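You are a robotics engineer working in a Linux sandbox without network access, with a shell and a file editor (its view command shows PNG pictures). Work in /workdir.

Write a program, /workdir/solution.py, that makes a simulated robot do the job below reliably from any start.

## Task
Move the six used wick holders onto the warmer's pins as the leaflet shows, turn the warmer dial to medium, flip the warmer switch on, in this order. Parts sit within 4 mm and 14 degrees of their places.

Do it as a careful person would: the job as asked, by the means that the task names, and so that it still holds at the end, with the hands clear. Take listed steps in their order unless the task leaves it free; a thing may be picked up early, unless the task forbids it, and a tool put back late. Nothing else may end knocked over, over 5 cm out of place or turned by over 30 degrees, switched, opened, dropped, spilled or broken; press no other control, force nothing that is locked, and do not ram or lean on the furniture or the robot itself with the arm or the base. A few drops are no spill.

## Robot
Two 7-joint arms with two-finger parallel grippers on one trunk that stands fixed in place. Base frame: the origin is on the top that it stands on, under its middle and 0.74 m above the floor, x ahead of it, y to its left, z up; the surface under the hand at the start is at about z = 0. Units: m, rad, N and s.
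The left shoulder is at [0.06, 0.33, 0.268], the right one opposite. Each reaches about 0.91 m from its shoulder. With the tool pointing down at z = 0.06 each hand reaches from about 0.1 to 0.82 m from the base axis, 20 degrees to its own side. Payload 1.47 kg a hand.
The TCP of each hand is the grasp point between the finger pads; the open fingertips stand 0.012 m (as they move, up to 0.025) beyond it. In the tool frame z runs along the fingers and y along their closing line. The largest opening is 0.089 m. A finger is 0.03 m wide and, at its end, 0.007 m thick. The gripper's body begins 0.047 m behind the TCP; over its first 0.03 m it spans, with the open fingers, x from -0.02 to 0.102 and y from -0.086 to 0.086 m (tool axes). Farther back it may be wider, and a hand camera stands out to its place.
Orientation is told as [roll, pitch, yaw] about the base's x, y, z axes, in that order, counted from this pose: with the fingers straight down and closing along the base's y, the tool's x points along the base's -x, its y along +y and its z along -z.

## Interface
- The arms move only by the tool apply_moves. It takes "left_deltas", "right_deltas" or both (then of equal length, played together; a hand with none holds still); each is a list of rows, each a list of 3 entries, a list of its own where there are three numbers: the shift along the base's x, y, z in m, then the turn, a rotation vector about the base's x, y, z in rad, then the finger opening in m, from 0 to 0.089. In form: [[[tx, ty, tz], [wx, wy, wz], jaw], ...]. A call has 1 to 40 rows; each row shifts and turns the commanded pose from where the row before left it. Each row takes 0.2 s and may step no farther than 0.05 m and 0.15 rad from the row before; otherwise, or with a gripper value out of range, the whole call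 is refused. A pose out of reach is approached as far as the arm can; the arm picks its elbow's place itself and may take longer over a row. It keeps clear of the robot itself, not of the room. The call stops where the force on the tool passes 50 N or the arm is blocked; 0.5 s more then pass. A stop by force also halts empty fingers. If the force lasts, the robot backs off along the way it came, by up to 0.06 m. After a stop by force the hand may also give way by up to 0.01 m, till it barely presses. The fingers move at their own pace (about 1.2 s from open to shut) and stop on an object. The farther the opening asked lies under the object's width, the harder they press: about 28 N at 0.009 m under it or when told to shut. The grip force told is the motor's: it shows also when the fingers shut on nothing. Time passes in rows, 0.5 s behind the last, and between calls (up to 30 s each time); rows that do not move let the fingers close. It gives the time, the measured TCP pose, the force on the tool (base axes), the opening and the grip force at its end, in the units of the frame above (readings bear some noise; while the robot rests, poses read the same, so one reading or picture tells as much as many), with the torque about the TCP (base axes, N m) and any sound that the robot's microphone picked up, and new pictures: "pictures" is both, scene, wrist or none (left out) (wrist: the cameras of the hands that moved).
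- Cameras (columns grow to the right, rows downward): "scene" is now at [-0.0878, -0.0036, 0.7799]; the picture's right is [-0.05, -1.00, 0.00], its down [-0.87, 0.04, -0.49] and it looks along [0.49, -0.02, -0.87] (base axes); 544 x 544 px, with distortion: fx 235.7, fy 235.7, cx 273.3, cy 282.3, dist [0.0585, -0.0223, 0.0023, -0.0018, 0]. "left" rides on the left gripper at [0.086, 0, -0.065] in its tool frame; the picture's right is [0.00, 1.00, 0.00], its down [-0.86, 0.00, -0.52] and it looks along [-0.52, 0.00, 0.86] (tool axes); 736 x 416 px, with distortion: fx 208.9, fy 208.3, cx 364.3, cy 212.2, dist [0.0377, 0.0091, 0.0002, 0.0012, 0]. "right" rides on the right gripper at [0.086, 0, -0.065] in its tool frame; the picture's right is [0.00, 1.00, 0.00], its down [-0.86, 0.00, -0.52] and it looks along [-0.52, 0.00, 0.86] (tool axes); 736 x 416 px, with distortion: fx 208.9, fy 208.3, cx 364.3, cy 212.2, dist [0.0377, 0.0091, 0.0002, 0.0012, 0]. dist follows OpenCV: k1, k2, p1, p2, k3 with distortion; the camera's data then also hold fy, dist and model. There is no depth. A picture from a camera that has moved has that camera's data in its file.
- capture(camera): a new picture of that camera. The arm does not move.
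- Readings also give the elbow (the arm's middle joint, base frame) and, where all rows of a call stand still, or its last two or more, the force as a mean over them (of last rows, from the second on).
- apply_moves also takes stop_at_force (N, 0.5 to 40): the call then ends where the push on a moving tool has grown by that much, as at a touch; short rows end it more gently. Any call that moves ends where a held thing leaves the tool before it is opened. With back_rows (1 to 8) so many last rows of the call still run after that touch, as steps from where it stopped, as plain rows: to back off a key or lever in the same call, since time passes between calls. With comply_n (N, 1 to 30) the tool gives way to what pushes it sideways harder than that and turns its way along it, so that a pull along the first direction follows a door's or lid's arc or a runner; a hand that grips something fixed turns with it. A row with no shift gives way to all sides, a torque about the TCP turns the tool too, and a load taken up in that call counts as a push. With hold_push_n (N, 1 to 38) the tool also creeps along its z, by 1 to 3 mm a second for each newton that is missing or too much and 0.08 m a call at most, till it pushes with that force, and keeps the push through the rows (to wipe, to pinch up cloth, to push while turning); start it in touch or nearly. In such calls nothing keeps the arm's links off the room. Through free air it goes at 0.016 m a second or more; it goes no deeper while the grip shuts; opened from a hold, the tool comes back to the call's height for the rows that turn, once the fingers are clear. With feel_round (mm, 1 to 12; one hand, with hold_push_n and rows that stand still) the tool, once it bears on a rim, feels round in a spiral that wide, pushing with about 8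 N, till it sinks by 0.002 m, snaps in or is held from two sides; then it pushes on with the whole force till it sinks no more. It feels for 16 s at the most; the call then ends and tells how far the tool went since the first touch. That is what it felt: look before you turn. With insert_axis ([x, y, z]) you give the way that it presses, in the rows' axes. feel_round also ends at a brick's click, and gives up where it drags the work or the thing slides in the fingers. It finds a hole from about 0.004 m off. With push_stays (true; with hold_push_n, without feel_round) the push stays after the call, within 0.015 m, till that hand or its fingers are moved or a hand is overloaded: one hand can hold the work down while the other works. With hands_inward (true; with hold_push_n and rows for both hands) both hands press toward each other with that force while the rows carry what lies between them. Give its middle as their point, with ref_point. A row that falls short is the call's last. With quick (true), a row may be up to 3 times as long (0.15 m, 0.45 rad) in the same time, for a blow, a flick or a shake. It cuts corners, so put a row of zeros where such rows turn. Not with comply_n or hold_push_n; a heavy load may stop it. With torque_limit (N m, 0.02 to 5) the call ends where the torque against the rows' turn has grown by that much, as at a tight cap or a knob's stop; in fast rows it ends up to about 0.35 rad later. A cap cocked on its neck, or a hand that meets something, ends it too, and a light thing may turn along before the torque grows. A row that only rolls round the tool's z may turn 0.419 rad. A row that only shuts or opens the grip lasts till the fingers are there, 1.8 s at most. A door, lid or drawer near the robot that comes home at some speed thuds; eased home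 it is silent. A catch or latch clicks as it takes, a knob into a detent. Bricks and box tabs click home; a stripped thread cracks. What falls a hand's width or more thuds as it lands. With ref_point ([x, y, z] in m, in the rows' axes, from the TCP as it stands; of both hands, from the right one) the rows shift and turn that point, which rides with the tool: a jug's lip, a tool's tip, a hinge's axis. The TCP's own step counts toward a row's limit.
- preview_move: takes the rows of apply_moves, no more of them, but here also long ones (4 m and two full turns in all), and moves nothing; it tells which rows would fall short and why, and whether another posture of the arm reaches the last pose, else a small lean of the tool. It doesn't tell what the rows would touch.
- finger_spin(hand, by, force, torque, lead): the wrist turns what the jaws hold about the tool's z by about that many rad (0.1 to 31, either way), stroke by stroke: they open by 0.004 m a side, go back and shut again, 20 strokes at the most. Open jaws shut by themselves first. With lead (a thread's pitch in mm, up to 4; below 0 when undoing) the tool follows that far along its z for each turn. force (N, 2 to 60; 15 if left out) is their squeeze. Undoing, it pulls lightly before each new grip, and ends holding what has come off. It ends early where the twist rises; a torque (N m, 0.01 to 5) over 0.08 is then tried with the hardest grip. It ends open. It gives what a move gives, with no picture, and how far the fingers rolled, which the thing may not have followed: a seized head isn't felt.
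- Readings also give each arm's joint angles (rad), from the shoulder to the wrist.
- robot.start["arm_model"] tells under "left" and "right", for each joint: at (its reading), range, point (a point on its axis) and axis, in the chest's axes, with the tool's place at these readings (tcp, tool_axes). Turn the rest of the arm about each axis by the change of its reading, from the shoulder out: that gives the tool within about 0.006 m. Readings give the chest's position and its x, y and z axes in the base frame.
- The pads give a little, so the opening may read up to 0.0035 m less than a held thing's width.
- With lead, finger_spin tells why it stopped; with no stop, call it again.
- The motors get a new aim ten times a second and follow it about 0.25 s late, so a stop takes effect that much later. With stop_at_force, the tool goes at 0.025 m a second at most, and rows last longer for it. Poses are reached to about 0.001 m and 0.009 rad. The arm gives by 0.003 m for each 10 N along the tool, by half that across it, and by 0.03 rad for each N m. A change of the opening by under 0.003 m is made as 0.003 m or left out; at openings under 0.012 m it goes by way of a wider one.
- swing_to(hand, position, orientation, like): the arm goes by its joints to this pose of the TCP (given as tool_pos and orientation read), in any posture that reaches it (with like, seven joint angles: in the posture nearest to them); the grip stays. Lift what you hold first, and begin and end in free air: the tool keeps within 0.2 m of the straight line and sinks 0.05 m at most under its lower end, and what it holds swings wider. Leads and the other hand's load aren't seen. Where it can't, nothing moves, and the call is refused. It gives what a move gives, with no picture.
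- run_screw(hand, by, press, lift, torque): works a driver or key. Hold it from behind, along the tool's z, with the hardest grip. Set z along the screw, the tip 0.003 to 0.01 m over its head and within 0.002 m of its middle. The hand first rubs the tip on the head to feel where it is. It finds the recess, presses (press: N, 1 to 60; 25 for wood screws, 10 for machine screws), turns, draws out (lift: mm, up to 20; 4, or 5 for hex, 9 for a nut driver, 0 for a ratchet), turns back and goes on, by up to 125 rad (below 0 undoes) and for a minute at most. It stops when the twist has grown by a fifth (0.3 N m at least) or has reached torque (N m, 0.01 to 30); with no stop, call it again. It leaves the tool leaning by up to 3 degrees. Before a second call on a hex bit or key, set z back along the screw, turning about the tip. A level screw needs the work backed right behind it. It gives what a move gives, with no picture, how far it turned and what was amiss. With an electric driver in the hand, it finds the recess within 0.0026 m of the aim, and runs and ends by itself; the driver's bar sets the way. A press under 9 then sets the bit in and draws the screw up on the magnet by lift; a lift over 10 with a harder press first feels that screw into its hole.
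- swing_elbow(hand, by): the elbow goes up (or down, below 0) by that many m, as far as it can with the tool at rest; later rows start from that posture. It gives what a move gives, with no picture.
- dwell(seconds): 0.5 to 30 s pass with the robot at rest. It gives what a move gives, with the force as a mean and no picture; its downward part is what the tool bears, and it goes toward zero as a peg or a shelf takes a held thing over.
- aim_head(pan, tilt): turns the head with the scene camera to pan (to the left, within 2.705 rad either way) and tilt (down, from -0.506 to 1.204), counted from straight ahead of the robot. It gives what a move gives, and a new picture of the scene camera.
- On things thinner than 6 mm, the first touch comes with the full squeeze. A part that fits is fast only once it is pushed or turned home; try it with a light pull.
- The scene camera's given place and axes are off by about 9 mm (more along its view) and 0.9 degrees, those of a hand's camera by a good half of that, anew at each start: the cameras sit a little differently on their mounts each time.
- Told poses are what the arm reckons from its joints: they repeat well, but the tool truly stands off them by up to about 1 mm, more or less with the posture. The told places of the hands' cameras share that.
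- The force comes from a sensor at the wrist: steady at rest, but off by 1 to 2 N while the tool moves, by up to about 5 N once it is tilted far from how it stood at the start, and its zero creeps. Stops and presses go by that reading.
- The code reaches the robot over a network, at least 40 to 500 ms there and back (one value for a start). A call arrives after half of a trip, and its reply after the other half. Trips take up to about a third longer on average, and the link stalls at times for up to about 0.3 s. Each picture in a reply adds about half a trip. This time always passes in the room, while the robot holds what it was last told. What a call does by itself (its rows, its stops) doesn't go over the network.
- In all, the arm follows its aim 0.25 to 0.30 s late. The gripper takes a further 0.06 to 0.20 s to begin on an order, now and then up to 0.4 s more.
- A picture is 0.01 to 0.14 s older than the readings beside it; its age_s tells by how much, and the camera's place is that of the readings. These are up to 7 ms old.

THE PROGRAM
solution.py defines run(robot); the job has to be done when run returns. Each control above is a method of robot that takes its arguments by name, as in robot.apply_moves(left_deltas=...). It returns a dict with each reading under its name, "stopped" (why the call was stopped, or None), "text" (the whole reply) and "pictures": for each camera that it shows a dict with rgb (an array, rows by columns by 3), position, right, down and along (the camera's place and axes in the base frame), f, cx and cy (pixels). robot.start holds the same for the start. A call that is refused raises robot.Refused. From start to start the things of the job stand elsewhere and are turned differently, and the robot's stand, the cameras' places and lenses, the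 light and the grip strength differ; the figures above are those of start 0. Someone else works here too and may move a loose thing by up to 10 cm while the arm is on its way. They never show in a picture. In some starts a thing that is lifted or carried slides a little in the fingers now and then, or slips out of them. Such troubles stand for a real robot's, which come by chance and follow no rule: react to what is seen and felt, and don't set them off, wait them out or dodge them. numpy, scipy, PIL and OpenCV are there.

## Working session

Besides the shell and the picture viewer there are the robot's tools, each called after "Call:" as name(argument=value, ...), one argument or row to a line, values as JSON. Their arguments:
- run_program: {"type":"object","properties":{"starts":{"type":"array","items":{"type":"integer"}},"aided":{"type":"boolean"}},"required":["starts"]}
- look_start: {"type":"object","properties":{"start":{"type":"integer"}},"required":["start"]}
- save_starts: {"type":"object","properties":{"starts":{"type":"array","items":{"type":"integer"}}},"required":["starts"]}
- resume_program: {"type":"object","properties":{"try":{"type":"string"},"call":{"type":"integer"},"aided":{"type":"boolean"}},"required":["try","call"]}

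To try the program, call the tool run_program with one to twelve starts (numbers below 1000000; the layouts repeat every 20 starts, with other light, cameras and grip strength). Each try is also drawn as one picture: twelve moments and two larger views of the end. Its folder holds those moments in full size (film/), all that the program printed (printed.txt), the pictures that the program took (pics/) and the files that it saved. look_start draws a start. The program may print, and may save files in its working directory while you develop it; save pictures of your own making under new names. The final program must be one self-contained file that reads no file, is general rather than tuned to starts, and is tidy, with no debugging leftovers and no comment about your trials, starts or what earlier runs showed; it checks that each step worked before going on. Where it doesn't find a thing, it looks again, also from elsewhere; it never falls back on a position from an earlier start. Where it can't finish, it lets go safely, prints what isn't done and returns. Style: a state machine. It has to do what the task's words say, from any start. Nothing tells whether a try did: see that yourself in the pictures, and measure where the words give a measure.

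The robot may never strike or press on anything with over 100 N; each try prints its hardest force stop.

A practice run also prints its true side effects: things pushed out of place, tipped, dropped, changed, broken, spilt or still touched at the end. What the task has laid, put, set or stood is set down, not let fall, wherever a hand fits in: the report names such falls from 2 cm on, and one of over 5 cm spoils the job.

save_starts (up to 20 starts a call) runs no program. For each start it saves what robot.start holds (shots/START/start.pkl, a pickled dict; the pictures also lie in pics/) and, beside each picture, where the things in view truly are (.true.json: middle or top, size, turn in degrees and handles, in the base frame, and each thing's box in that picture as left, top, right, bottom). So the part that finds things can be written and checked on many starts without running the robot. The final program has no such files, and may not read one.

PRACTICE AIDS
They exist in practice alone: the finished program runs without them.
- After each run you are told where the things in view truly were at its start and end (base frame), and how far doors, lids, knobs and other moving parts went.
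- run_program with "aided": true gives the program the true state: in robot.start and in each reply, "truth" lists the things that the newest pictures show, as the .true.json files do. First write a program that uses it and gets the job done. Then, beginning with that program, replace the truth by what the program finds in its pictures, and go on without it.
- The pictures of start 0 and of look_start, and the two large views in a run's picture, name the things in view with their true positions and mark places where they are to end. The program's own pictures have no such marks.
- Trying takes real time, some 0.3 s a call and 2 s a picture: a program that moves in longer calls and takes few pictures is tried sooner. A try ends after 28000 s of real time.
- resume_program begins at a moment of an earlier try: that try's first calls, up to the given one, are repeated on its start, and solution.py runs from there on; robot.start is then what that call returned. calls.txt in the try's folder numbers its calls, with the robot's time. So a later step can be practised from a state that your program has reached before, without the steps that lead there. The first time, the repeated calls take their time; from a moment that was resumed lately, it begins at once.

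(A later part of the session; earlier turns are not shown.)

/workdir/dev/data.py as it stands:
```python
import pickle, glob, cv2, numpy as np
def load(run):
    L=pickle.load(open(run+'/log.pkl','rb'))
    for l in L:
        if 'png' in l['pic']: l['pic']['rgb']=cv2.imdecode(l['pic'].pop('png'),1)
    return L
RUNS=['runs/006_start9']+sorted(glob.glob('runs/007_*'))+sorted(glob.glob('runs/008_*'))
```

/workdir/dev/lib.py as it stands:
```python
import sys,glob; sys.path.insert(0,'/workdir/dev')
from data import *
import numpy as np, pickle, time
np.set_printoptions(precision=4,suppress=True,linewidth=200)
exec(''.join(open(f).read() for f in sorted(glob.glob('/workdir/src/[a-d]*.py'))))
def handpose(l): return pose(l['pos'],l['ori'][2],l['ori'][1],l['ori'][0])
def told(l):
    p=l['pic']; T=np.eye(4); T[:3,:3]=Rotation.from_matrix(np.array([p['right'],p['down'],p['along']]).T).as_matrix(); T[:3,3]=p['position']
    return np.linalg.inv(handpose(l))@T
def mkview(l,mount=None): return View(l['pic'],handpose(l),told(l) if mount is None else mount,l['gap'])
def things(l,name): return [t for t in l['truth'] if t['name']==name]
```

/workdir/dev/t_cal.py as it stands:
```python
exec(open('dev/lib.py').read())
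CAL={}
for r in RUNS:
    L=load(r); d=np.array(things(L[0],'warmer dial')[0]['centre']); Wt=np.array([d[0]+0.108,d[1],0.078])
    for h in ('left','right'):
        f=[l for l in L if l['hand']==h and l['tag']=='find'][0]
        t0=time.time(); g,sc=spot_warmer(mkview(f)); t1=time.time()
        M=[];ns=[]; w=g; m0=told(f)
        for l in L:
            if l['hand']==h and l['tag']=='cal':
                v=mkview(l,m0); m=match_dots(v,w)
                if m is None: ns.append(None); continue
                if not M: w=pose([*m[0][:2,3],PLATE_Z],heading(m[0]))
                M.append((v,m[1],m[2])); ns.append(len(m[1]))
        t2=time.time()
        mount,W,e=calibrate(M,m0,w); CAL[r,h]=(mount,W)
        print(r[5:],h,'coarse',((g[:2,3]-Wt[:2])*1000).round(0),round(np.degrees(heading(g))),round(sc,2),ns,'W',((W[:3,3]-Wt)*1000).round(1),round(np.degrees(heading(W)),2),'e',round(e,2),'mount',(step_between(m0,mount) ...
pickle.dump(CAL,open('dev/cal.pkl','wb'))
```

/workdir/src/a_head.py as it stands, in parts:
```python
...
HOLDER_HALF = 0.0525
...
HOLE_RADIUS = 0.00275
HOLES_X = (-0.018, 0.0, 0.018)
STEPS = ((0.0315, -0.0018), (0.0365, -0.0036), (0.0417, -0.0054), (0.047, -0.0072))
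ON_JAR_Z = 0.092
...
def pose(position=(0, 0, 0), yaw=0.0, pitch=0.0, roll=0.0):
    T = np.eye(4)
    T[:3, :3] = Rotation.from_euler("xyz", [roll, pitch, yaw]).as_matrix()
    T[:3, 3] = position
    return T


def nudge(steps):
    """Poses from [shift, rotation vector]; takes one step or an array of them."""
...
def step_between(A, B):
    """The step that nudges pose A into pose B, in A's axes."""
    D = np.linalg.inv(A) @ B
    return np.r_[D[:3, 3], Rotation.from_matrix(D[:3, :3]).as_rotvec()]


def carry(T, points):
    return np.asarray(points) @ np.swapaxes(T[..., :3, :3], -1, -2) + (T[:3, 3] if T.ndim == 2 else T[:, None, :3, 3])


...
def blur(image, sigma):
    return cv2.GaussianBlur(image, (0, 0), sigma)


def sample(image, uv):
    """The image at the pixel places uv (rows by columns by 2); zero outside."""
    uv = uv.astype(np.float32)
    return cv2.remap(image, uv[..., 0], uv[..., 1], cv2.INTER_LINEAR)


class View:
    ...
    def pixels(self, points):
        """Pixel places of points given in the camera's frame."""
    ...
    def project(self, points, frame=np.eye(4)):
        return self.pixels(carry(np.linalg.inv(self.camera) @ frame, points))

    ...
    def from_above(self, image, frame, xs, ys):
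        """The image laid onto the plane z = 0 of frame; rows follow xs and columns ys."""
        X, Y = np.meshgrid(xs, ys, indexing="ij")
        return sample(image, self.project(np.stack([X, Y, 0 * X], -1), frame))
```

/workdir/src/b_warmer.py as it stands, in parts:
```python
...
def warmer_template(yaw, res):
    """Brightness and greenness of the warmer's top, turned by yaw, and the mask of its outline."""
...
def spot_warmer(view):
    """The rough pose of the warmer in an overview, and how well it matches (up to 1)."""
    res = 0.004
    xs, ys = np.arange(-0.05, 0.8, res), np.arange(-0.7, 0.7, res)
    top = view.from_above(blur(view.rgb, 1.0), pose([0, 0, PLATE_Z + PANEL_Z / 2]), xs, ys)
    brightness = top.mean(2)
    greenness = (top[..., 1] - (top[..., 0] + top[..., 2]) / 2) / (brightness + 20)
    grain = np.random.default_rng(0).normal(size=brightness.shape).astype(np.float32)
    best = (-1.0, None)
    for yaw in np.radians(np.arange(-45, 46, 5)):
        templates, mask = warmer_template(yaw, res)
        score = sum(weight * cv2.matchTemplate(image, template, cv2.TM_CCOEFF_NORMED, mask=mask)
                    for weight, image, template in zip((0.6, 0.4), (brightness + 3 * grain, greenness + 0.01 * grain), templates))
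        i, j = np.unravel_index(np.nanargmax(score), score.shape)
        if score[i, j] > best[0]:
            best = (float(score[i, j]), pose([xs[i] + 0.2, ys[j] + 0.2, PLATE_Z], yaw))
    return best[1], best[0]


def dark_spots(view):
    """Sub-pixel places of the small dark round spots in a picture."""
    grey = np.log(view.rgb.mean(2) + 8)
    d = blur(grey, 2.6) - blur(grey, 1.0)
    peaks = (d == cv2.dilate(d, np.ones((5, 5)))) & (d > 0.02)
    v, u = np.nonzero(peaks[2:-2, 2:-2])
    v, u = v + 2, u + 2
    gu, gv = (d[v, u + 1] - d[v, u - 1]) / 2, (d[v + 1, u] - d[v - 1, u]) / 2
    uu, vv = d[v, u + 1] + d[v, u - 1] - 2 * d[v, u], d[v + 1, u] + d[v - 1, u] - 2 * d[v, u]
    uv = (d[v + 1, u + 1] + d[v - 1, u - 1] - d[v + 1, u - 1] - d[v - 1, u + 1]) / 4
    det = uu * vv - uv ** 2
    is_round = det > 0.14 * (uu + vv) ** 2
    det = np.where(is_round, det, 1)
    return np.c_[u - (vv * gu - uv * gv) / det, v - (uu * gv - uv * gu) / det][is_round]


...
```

View /tmp/a.png

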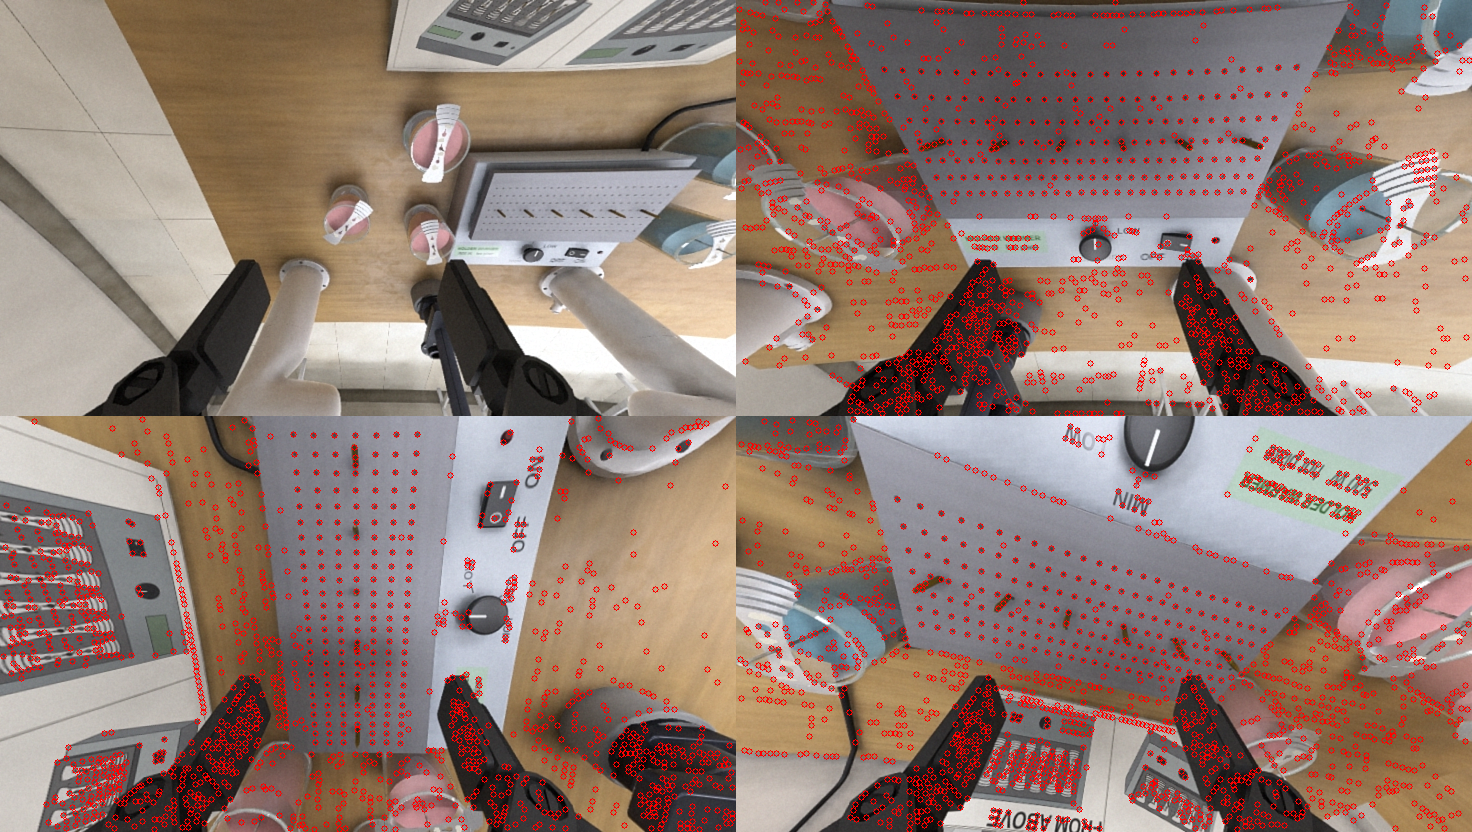

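```bash
cd /workdir && python3 - <<'E'
s=open('src/b_warmer.py').read()
old=s[s.index("    grain = np.random"):s.index("def dark_spots")]
new='''    shown = view.from_above(np.ones(view.rgb.shape[:2], np.float32), frame, xs, ys)
    grain = np.random.default_rng(0).normal(size=brightness.shape).astype(np.float32)
    best = (-1.0, None)
    for yaw in np.radians(np.arange(-30, 31, 5)):
        templates, mask = warmer_template(yaw, res)
        score = sum(weight * cv2.matchTemplate(image, template, cv2.TM_CCOEFF_NORMED, mask=mask)
                    for weight, image, template in zip((0.6, 0.4), (brightness + 3 * grain, greenness + 0.01 * grain), templates))
        score[cv2.matchTemplate(shown, mask, cv2.TM_CCORR) < 0.95 * mask.sum()] = -1
        i, j = np.unravel_index(np.nanargmax(score), score.shape)
        if score[i, j] > best[0]:
            best = (float(score[i, j]), pose([xs[i] + 0.2, ys[j] + 0.2, PLATE_Z], yaw))
    return best[1], best[0]


'''
s=s.replace(old,new).replace('''    top = view.from_above(blur(view.rgb, 1.0), pose([0, 0, PLATE_Z + PANEL_Z / 2]), xs, ys)
''','''    frame = pose([0, 0, PLATE_Z + PANEL_Z / 2])
    top = view.from_above(blur(view.rgb, 1.0), frame, xs, ys)
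''')
open('src/b_warmer.py','w').write(s)
E
time python3 dev/t_cal.py
```

```text
006_start9 left coarse [1. 4.] 0 0.83 [169, 166, 160, 165] W [ 0.5 -0.3  0.7] -0.21 e 0.08 mount [ 1.2  0.6  4.2  7.3 -4.2 -3.1] 0.3 2.0
006_start9 right coarse [  1. -12.] 0 0.77 [125, 126, 119, 124] W [0.2 0.1 0.2] -0.14 e 0.11 mount [ 1.8  0.1 -5.2 -5.3 -2.6 -0.8] 0.3 2.6
007_start12 left coarse [11. 12.] 0 0.7 [171, 167, 160, 164] W [-0.1  0.1  0.4] 0.14 e 0.08 mount [ 3.1  0.4 -8.6 -5.7 -8.   6.6] 0.3 2.9
007_start12 right coarse [7. 0.] 0 0.83 [122, 126, 120, 120] W [-0.1  0.1  0.3] -0.12 e 0.15 mount [-0.1 -1.5  3.8 -5.9  4.3  5.6] 0.2 1.7
007_start3 left coarse [13. 14.] 0 0.65 [169, 167, 159, 164] W [-0.4  0.1 -0.5] 0.22 e 0.16 mount [-0.3 -1.6 -3.7 -7.2 -0.2 -0.5] 0.2 2.0
007_start3 right coarse [13. -6.] 0 0.7 [128, 127, 118, 120] W [-0.  -0.   0.4] 0.21 e 0.12 mount [ 1.8  1.3 -6.4 -0.2 -0.6  2.6] 0.2 1.9
007_start4 left coarse [13. 14.] 0 0.63 [169, 168, 163, 165] W [0.2 0.  0.4] -0.05 e 0.09 mount [ 6.  -0.4  2.4 -5.3 -5.9  2.1] 0.3 2.5
007_start4 right coarse [ 9. -2.] 0 0.7 [125, 123, 116, 120] W [-0.8 -0.3  0.7] -0.25 e 0.15 mount [-0.4  1.3  0.4 -2.6  1.5  2. ] 0.3 2.0
007_start6 left coarse [3. 2.] 0 0.67 [169, 168, 157, 164] W [0.  0.2 0.1] 0.08 e 0.1 mount [-2.8 -3.6  9.5 -5.5  4.1 -7.8] 0.3 1.7
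007_start6 right coarse [-1.  2.] 0 0.74 [126, 123, 121, 125] W [-0.5  0.7 -0.4] 0.06 e 0.11 mount [ 2.8 -2.5 -2.8  6.8  1.6  8.5] 0.2 1.8
008_start20 left coarse [3. 4.] 0 0.67 [170, 166, 163, 164] W [ 0.1 -0.1  0.1] 0.13 e 0.08 mount [ 4.7 -1.1  5.6  3.7 -5.4  2. ] 0.3 1.6
008_start20 right coarse [11. -8.] 0 0.77 [122, 125, 120, 121] W [ 0.5  0.7 -1. ] -0.5 e 0.16 mount [-4.2 -2.3 -2.  -3.   6.5 -5.9] 0.2 2.8
008_start21 left coarse [11. 12.] 0 0.69 [171, 168, 162, 164] W [ 0.2 -0.2  1. ] 0.02 e 0.1 mount [ 1.8  2.1 -1.7  0.7  5.5  1.3] 0.2 1.6
008_start21 right coarse [ 19. -12.] 0 0.79 [125, 125, 120, 119] W [ 0.1 -0.2  0.6] -0.16 e 0.1 mount [  0.7   4.6  -0.9 -10.8  -2.2  -5.3] 0.2 1.9
008_start22 left coarse [11.  8.] 0 0.76 [168, None, 155, 162] W [0.4 0.6 0.8] 0.12 e 0.08 mount [ 5.   8.1 11.5  4.8  2.8 -8.5] 0.3 1.6
008_start22 right coarse [ 3. -4.] 0 0.69 [123, 124, 118, 121] W [ 0.3 -0.2 -0.2] 0.2 e 0.14 mount [ 1.1  0.  -6.9  6.4  0.9 -5. ] 0.2 2.2
008_start25 left coarse [17. 16.] 0 0.57 [168, 166, 160, 164] W [ 0.4 -0.3 -0.1] 0.28 e 0.09 mount [  3.6   1.5 -10.6  -4.1   0.5   3.2] 0.3 1.8
008_start25 right coarse [9. 0.] 0 0.74 [118, 127, 119, 118] W [ 0.3 -0.   0.4] -0.26 e 0.13 mount [-0.2  0.5  7.6  0.8 -2.6 -7.1] 0.2 2.2
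008_start27 left coarse [7. 6.] 0 0.66 [171, 169, 161, 162] W [0.2 0.3 0.8] 0.02 e 0.14 mount [-0.6  1.1  3.8 -3.1 -3.4 -9.4] 0.2 1.7
008_start27 right coarse [-1.  6.] 0 0.81 [123, 122, 123, 119] W [-0.   0.3 -0.4] 0.16 e 0.12 mount [-1.4 -4.1  7.   4.1 10.5 -6.4] 0.3 1.7
008_start28 left coarse [ 3. 12.] 0 0.72 [169, 165, 161, 166] W [-0.2 -0.1 -0. ] 0.01 e 0.1 mount [ 6.7  0.3 -4.3  9.  -4.1  6.3] 0.3 2.0
008_start28 right coarse [ 7. -8.] 0 0.8 [123, 127, 119, 120] W [0.3 0.2 0. ] 0.21 e 0.14 mount [-3.4  0.7 -3.4  2.3  8.9 -3.1] 0.2 2.3
008_start30 left coarse [ 3. 14.] 0 0.71 [169, 167, 159, 165] W [-0.1  0.3  0.3] 0.09 e 0.08 mount [  1.6  -1.2 -14.   -0.4   0.3  -8.6] 0.2 1.7
008_start30 right coarse [ 3. -6.] 0 0.76 [130, 123, 122, 121] W [-0.1 -0.1  0.3] -0.1 e 0.13 mount [ 2.  -0.  -9.1  2.7  4.1  3.7] 0.3 1.8
008_start31 left coarse [17. 14.] 0 0.7 [170, 167, 159, 164] W [0.9 0.6 0.3] -0.05 e 0.11 mount [ 2.4 -2.6 -0.6 -9.8 -2.1 17.2] 0.2 1.9
008_start31 right coarse [17.  2.] 5 0.69 [125, 127, 121, 120] W [ 0.5  0.1 -0. ] 0.19 e 0.16 mount [ 2.3  4.5  1.4  0.9 -2.   4.7] 0.2 2.3
real	1m4.480s
user	1m7.080s
sys	0m0.284s
```

```bash
cd /workdir && cat > /tmp/t2.py <<'E'
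exec(open('dev/lib.py').read())
L=load('runs/008_start22')
ims=[]
for tag in ['survey','far','near','straddle','lift','over','in','placed']:
    l=[l for l in L if l['tag']==tag and l['hand']=='right'][0 if tag!='placed' else 1]
    ims.append(l['pic']['rgb'])
cv2.imwrite('/tmp/a.png',np.vstack([np.hstack(ims[i:i+2]) for i in range(0,8,2)])[...,::-1])
print(things(L[0],'used wick holder')[:2]); print({t['name'] for l in L for t in l['truth']})
E
python3 /tmp/t2.py
```

```text
[{'name': 'used wick holder', 'centre': [0.245, 0.091, 0.088], 'size': [0.105, 0.029, 0.008], 'yaw': -18.0, 'tilt': 0, 'foot_top_z': [0.084, 0.092]}, {'name': 'used wick holder', 'centre': [0.46, 0.119, 0.088], 'size': [0.105, 0.029, 0.008], 'yaw': 10.0, 'tilt': 0, 'foot_top_z': [0.084, 0.092]}]
{'cured candle', 'warmer dial', 'used wick holder', 'warmer switch', 'leaflet'}
```

View /tmp/a.png

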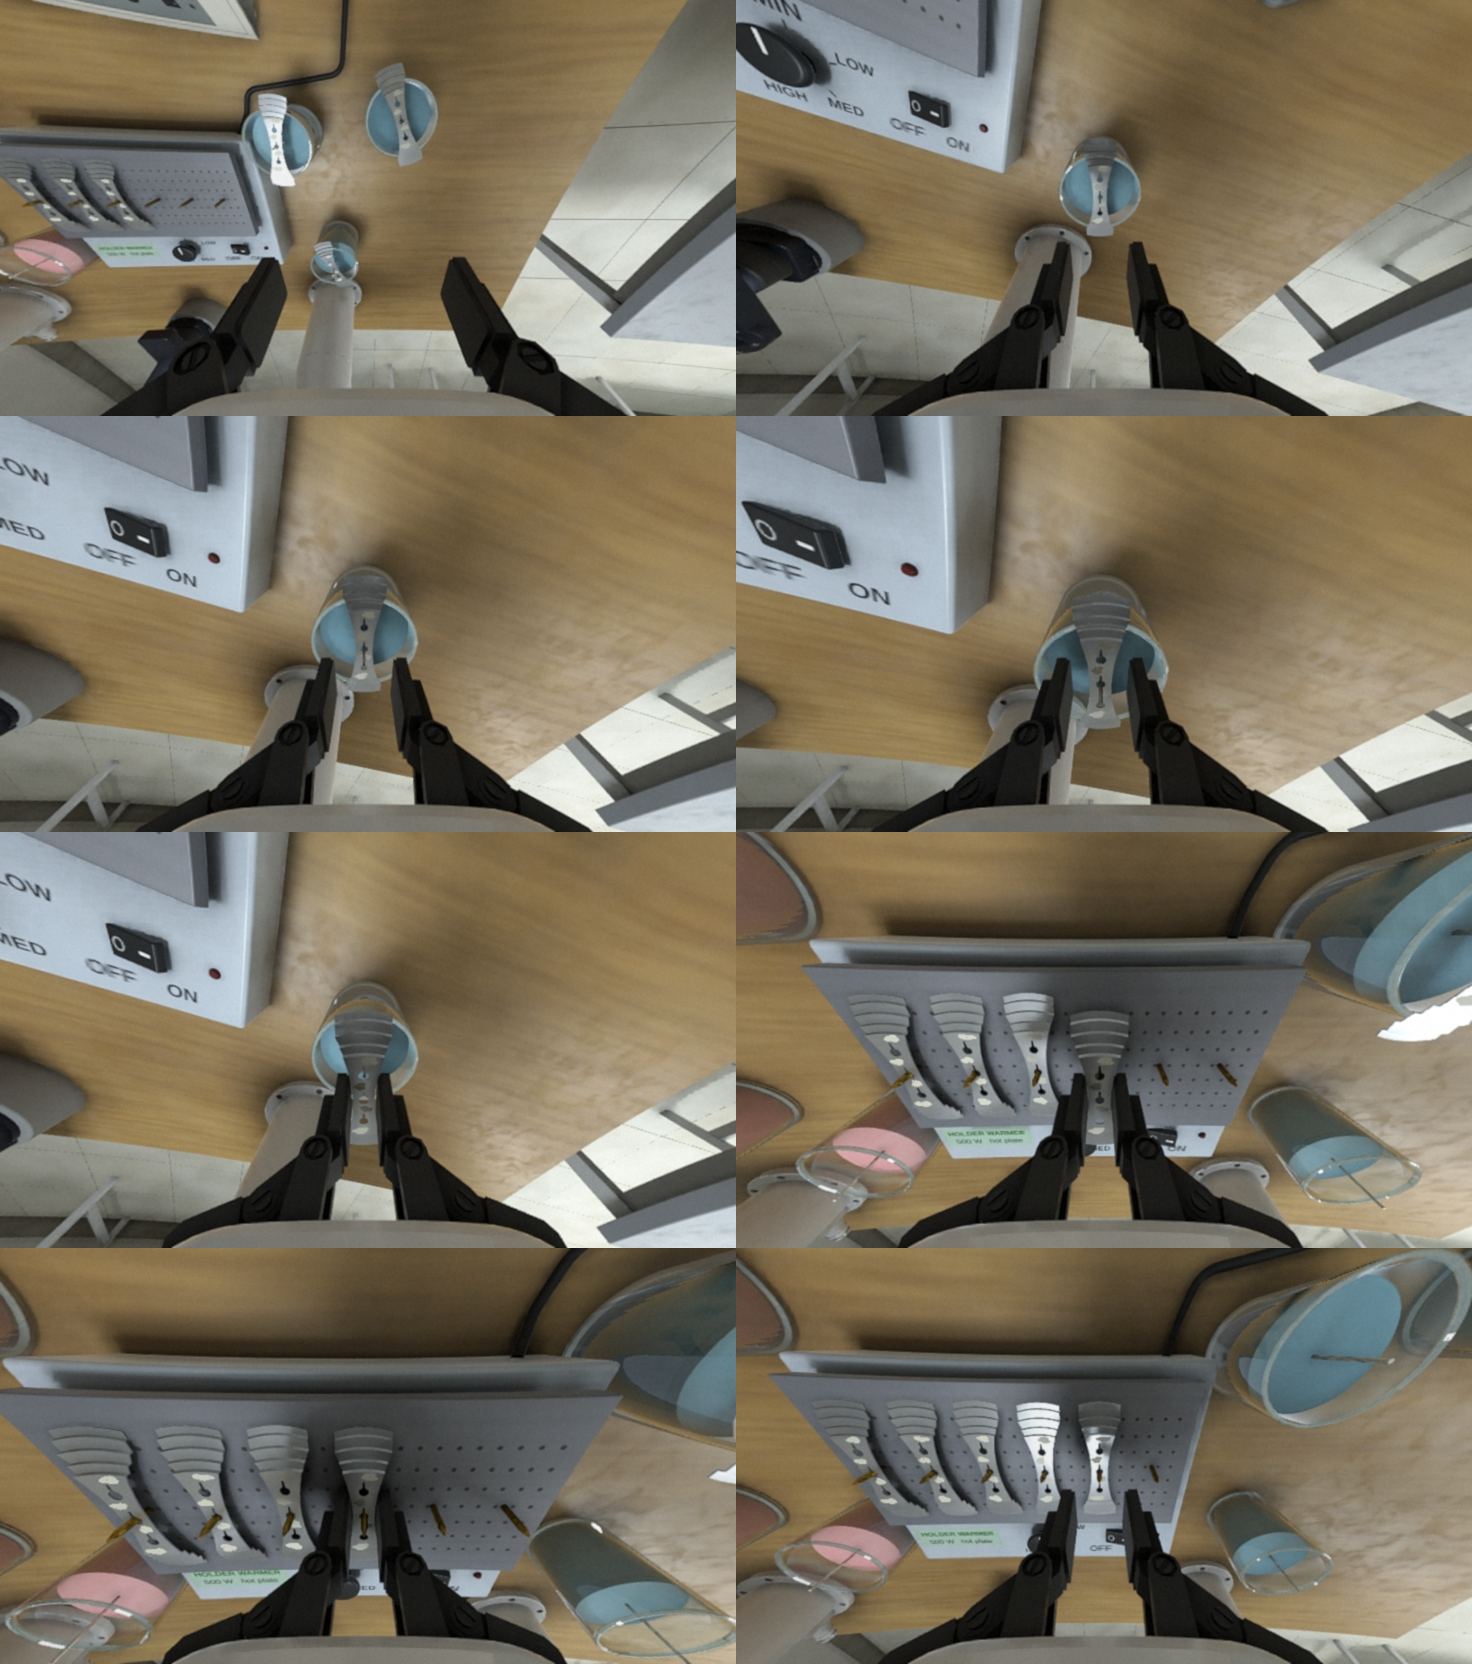

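```bash
cd /workdir && cat > /tmp/t3.py <<'E'
exec(open('dev/lib.py').read())
CAL=pickle.load(open('dev/cal.pkl','rb'))
# average of rectified in-hand / straddle pictures, and large crops
ims=[]
for r,tag,k in [('runs/007_start3','straddle',0),('runs/007_start4','straddle',4),('runs/008_start28','straddle',2),('runs/008_start25','over',1),('runs/008_start27','over',4),('runs/008_start21','lift',1),('runs/007_start12','placed',1),('runs/006_start9','near',3)]:
    L=load(r); l=[l for l in L if l['tag']==tag][k]
    ims.append(cv2.resize(l['pic']['rgb'][140:330,318:418],None,fx=4.5,fy=4.5,interpolation=cv2.INTER_CUBIC))
cv2.imwrite('/tmp/a.png',np.vstack([np.hstack(ims[:4]),np.hstack(ims[4:])])[...,::-1])
E
python3 /tmp/t3.py
```

```text
(no output)
```

View /tmp/a.png

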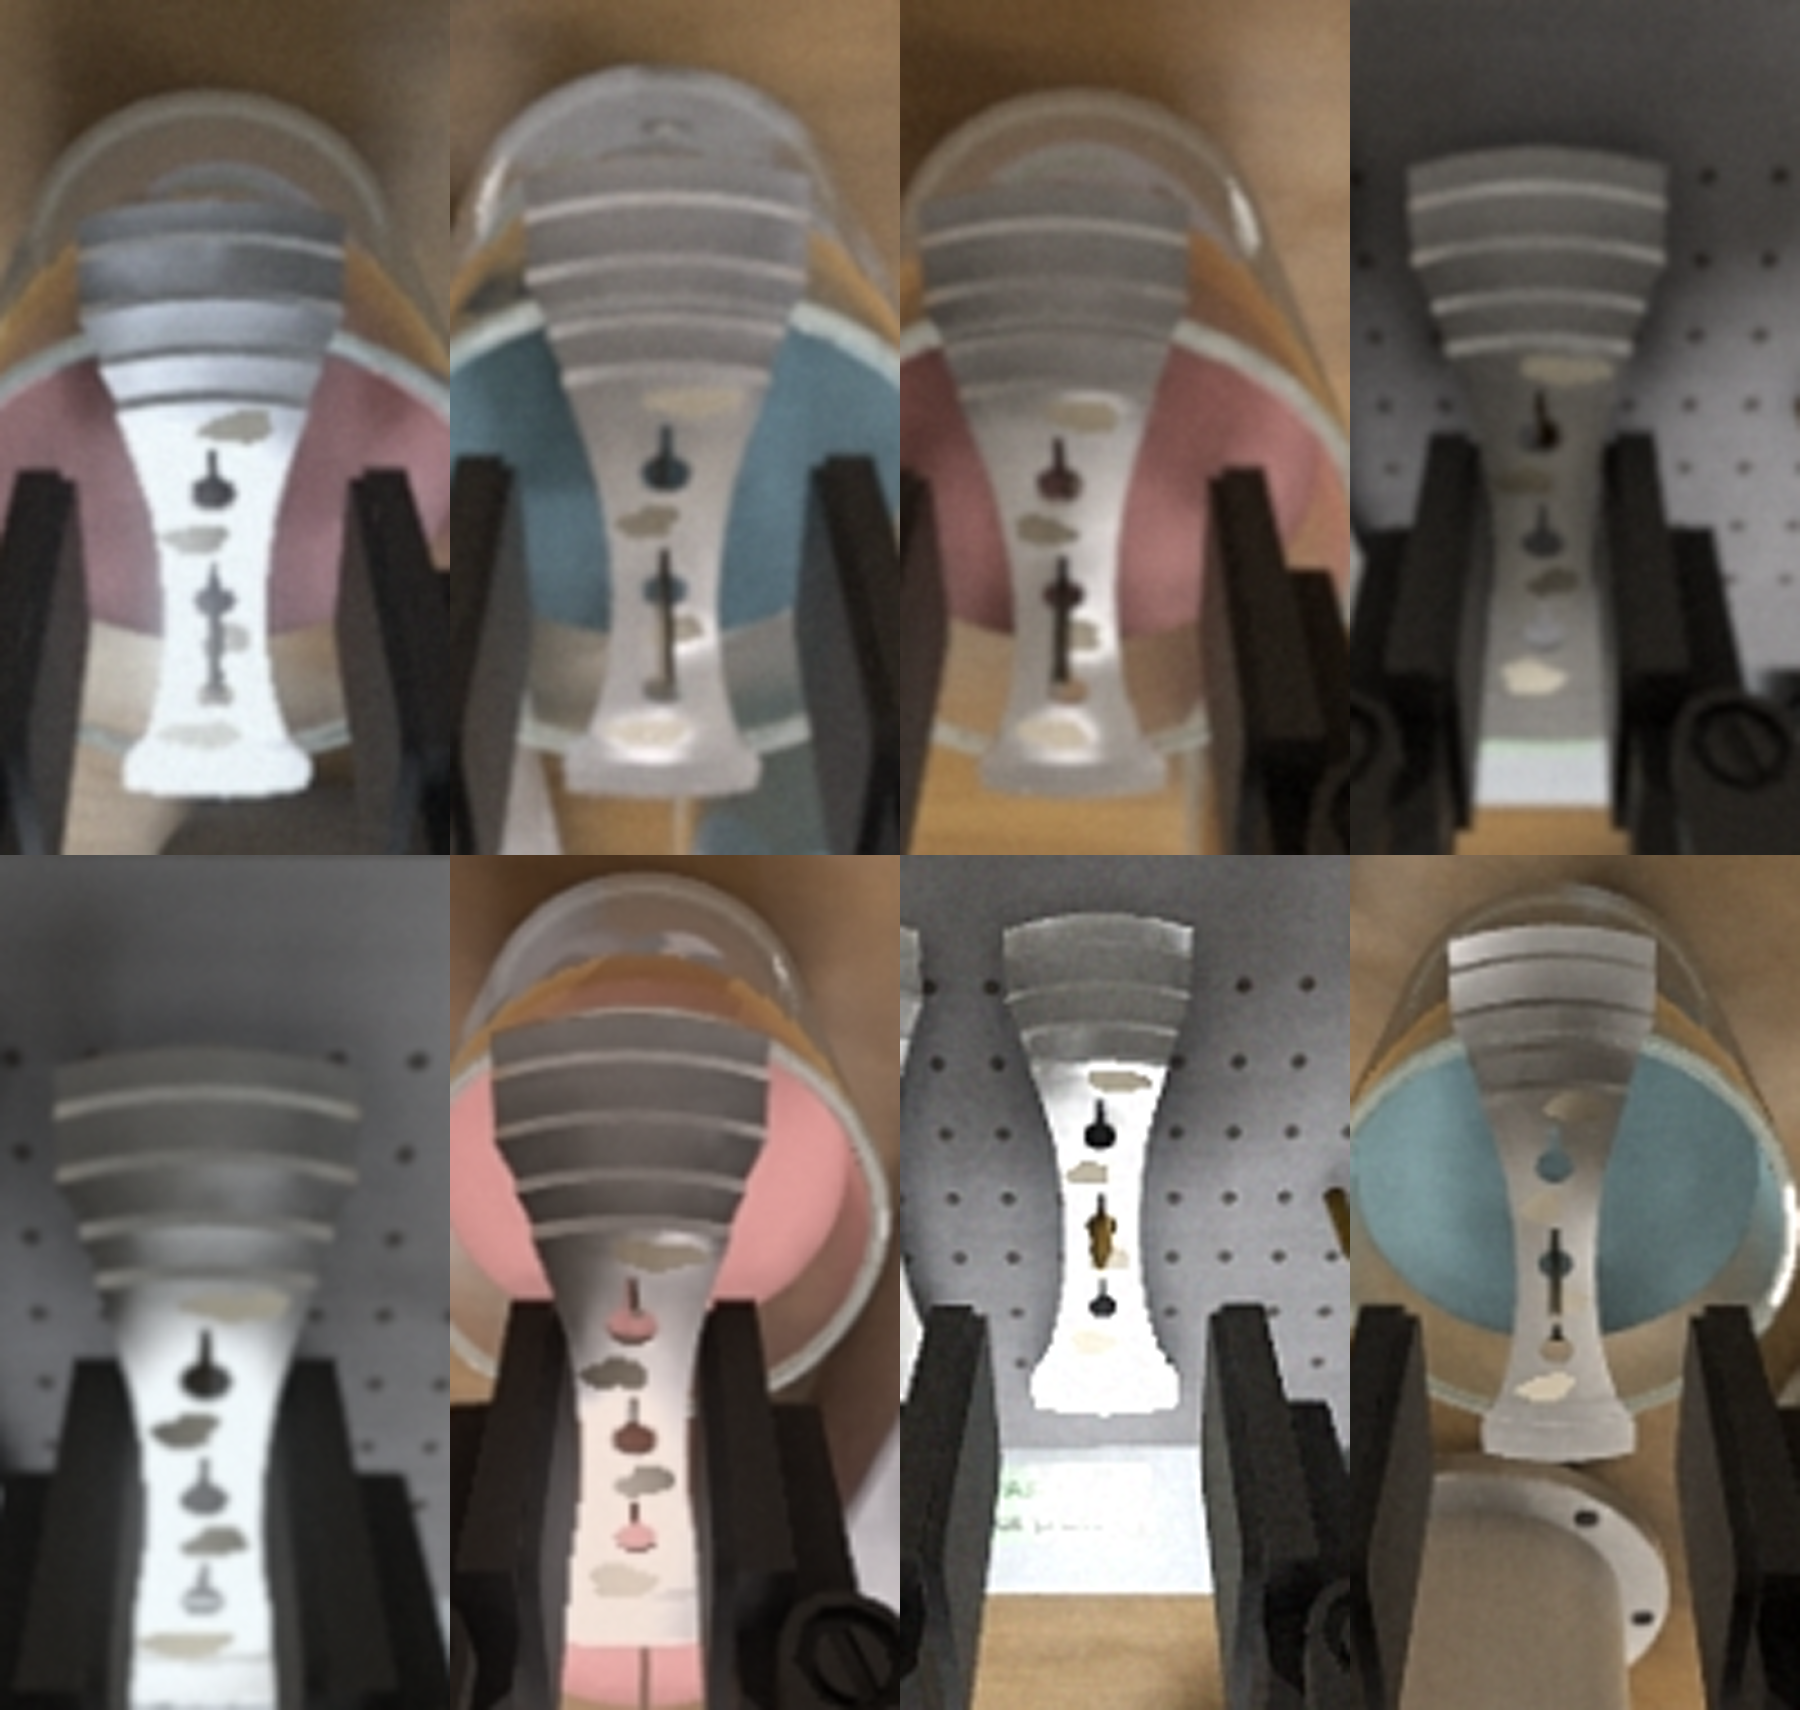

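```bash
cd /workdir && cat > src/c_holder.py <<'E'


# ---------------------------------------------------------------- seeing a holder

def half_width(x):
    return 0.0065 + 0.008 * np.minimum(np.abs(x) / 0.04, 1) ** 2


def level(radius):
    return -STEP_DROP * np.searchsorted(STEP_RADII, radius)


def holder_edges():
    """Points on a holder's edges, the edges' directions there, and their weights."""
    rows = []

    def add(x, y, z, dx, dy, weight):
        rows.append(np.stack(np.broadcast_arrays(x, y, z, dx, dy, 0.0, weight), 1))

    x = np.linspace(-0.049, 0.049, 50)
    slope = (half_width(x + 1e-4) - half_width(x - 1e-4)) / 2e-4
    for side in (-1, 1):
        add(x, side * half_width(x), level(np.hypot(x, half_width(x))), 1.0, side * slope, 1.0)
        arcs = [(r, -STEP_DROP * (i + 0.5)) for i, r in enumerate(STEP_RADII)] + [(HOLDER_HALF, level(HOLDER_HALF))]
        for radius, z in arcs:
            turn = np.linspace(-0.8, 0.8, 11) * half_width(radius) / radius
            add(side * radius * np.cos(turn), radius * np.sin(turn), z, -side * np.sin(turn), np.cos(turn),
                1.0 if radius == HOLDER_HALF else 0.6)
    turn = np.radians(np.linspace(45, 315, 12))
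    for centre in HOLES_X:
        add(centre + HOLE_RADIUS * np.cos(turn), HOLE_RADIUS * np.sin(turn), 0.0, -np.sin(turn), np.cos(turn), 1.0)
    rows = np.vstack(rows)
    return rows[:, :3], rows[:, 3:6] / np.linalg.norm(rows[:, 3:6], axis=1, keepdims=True), rows[:, 6]


EDGE_POINTS, EDGE_WAYS, EDGE_WEIGHTS = holder_edges()


def edge_field(rgb, sigma=0.7):
    """Edge directions as (cos, sin) of their doubled angle, scaled by how clearly each edge stands out."""
    smooth = blur(np.sqrt(rgb + 4), sigma)
    gu, gv = cv2.Scharr(smooth, -1, 1, 0) / 32, cv2.Scharr(smooth, -1, 0, 1) / 32
    uu, vv, uv = (gu * gu).sum(2), (gv * gv).sum(2), (gu * gv).sum(2)
    strength = np.sqrt(uu + vv) + 1e-6
    clearness = strength / (strength + blur(strength, 3.0) + 0.08)
    return np.dstack([vv - uu, -2 * uv]) * (2 * clearness / strength ** 2)[..., None]


def edge_match(view, field, poses):
    """For each pose and each edge point, how well the picture shows that edge there."""
    to_camera = np.linalg.inv(view.camera) @ poses
    uv = view.pixels(carry(to_camera, EDGE_POINTS))
    way = view.pixels(carry(to_camera, EDGE_POINTS + 0.001 * EDGE_WAYS)) - uv
    du, dv = way[..., 0], way[..., 1]
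    seen = sample(field, uv)
    return (seen[..., 0] * (du * du - dv * dv) + seen[..., 1] * 2 * du * dv) / (du * du + dv * dv + 1e-9)


def fit_holder(views, guess, spread, firmness=0.004):
    """The holder pose near guess that best explains the views, and its score.

    spread gives the doubt of the guess as [shift, rotation vector] in the holder's axes."""
    spread = np.asarray(spread, float)
    fields = [edge_field(view.rgb) for view in views]
    rng = np.random.default_rng(0)
    mean, cov = np.zeros(6), np.eye(6)
    for count, soft in ((1500, 1.6), (500, 1.3), (400, 1.0), (300, 0.8), (300, 0.6), (200, 0.5), (200, 0.5), (200, 0.5)):
        tries = np.vstack([mean, rng.multivariate_normal(mean, cov, count)])
        poses = guess @ nudge(tries * spread)
        scores = np.mean([edge_match(view, blur(field, soft), poses) @ EDGE_WEIGHTS
                          for view, field in zip(views, fields)], 0) / EDGE_WEIGHTS.sum()
        best = tries[np.argsort(firmness * (tries ** 2).sum(1) - scores)[:24]]
        mean, cov = best[:12].mean(0), 1.5 * np.cov(best.T) + 1e-4 * np.eye(6)
    return guess @ nudge(mean * spread), float(scores.max())
E
python3 - <<'E'
s=open('/workdir/src/a_head.py').read()
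s=s.replace("STEPS = ((0.0315, -0.0018), (0.0365, -0.0036), (0.0417, -0.0054), (0.047, -0.0072))","STEP_RADII = (0.0315, 0.0365, 0.0417, 0.047)\nSTEP_DROP = 0.0018")
open('/workdir/src/a_head.py','w').write(s)
import json,glob,collections
c=collections.Counter()
for f in glob.glob('/workdir/shots/*/pics/*scene.true.json')+glob.glob('/workdir/shots/*/*scene.true.json'):
    d=json.load(open(f)); d=d if isinstance(d,list) else d.get('things',d)
    for t in d:
        if t['name'] in('used wick holder','cured candle'): c[t['name'],tuple(t.get('foot_top_z',())),tuple(t['size'])]+=1
print(c)
E
cat > /tmp/t4.py <<'E'
exec(open('dev/lib.py').read())
CAL=pickle.load(open('dev/cal.pkl','rb'))
ims=[]
def draw(v,T,box=(140,330,318,418),k=4.5):
    im=cv2.resize(np.uint8(v.rgb)[box[0]:box[1],box[2]:box[3]],None,fx=k,fy=k,interpolation=cv2.INTER_CUBIC)
    for u in v.project(EDGE_POINTS,T): cv2.circle(im,(int((u[0]-box[2]+.5)*k),int((u[1]-box[0]+.5)*k)),2,(255,0,0),-1)
    return im
for r,tag,k in [('runs/007_start3','straddle',0),('runs/007_start4','straddle',4),('runs/008_start28','straddle',2),('runs/008_start25','over',1),('runs/008_start27','over',4),('runs/008_start21','lift',1),('runs/007_start12','placed',1),('runs/006_start9','near',3)]:
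    L=load(r); l=[l for l in L if l['tag']==tag][k]; v=mkview(l,CAL[r,l['hand']][0])
    t=min(things(l,'used wick holder'),key=lambda t:np.linalg.norm(np.array(t['centre'])-l['pos']))
    G=pose(np.array(t['centre'])+[0,0,0.004],np.radians(t['yaw']))
    t0=time.time(); T,sc=fit_holder([v],G,[.001,.001,.001,.01,.01,.02]); print(t['yaw'],(step_between(G,T)*1000).round(1),round(sc,2),round(time.time()-t0,2))
    ims.append(draw(v,T))
cv2.imwrite('/tmp/a.png',np.vstack([np.hstack(ims[:4]),np.hstack(ims[4:])])[...,::-1])
E
python3 /tmp/t4.py
```

```text
Counter({('used wick holder', (0.084, 0.092), (0.105, 0.029, 0.008)): 120, ('cured candle', (0.0, 0.106), (0.08, 0.078, 0.106)): 111})
12.0 [-0.9 -0.4  0.  -1.6 -1.7  5.4] 0.9 0.17
-4.0 [-0.4 -0.2  0.9 -0.8  9.8 -5.8] 0.84 0.13
5.0 [ 0.2 -0.5  0.3  0.2  7.9  2.5] 0.8 0.13
0.0 [ 0.3 -0.2  0.2 -0.   5.   6.3] 0.7 0.12
0.0 [ 0.2  0.1 -0.5 -0.3 -8.8  7.2] 0.77 0.13
15.0 [-0.3 -0.1  1.1 -0.6  7.3  3.6] 0.8 0.13
0.0 [0.1 0.  0.3 0.6 2.9 1.5] 0.97 0.13
39.0 [ 0.4 -0.2 -0.3  0.3  2.9  5.1] 0.86 0.12
```

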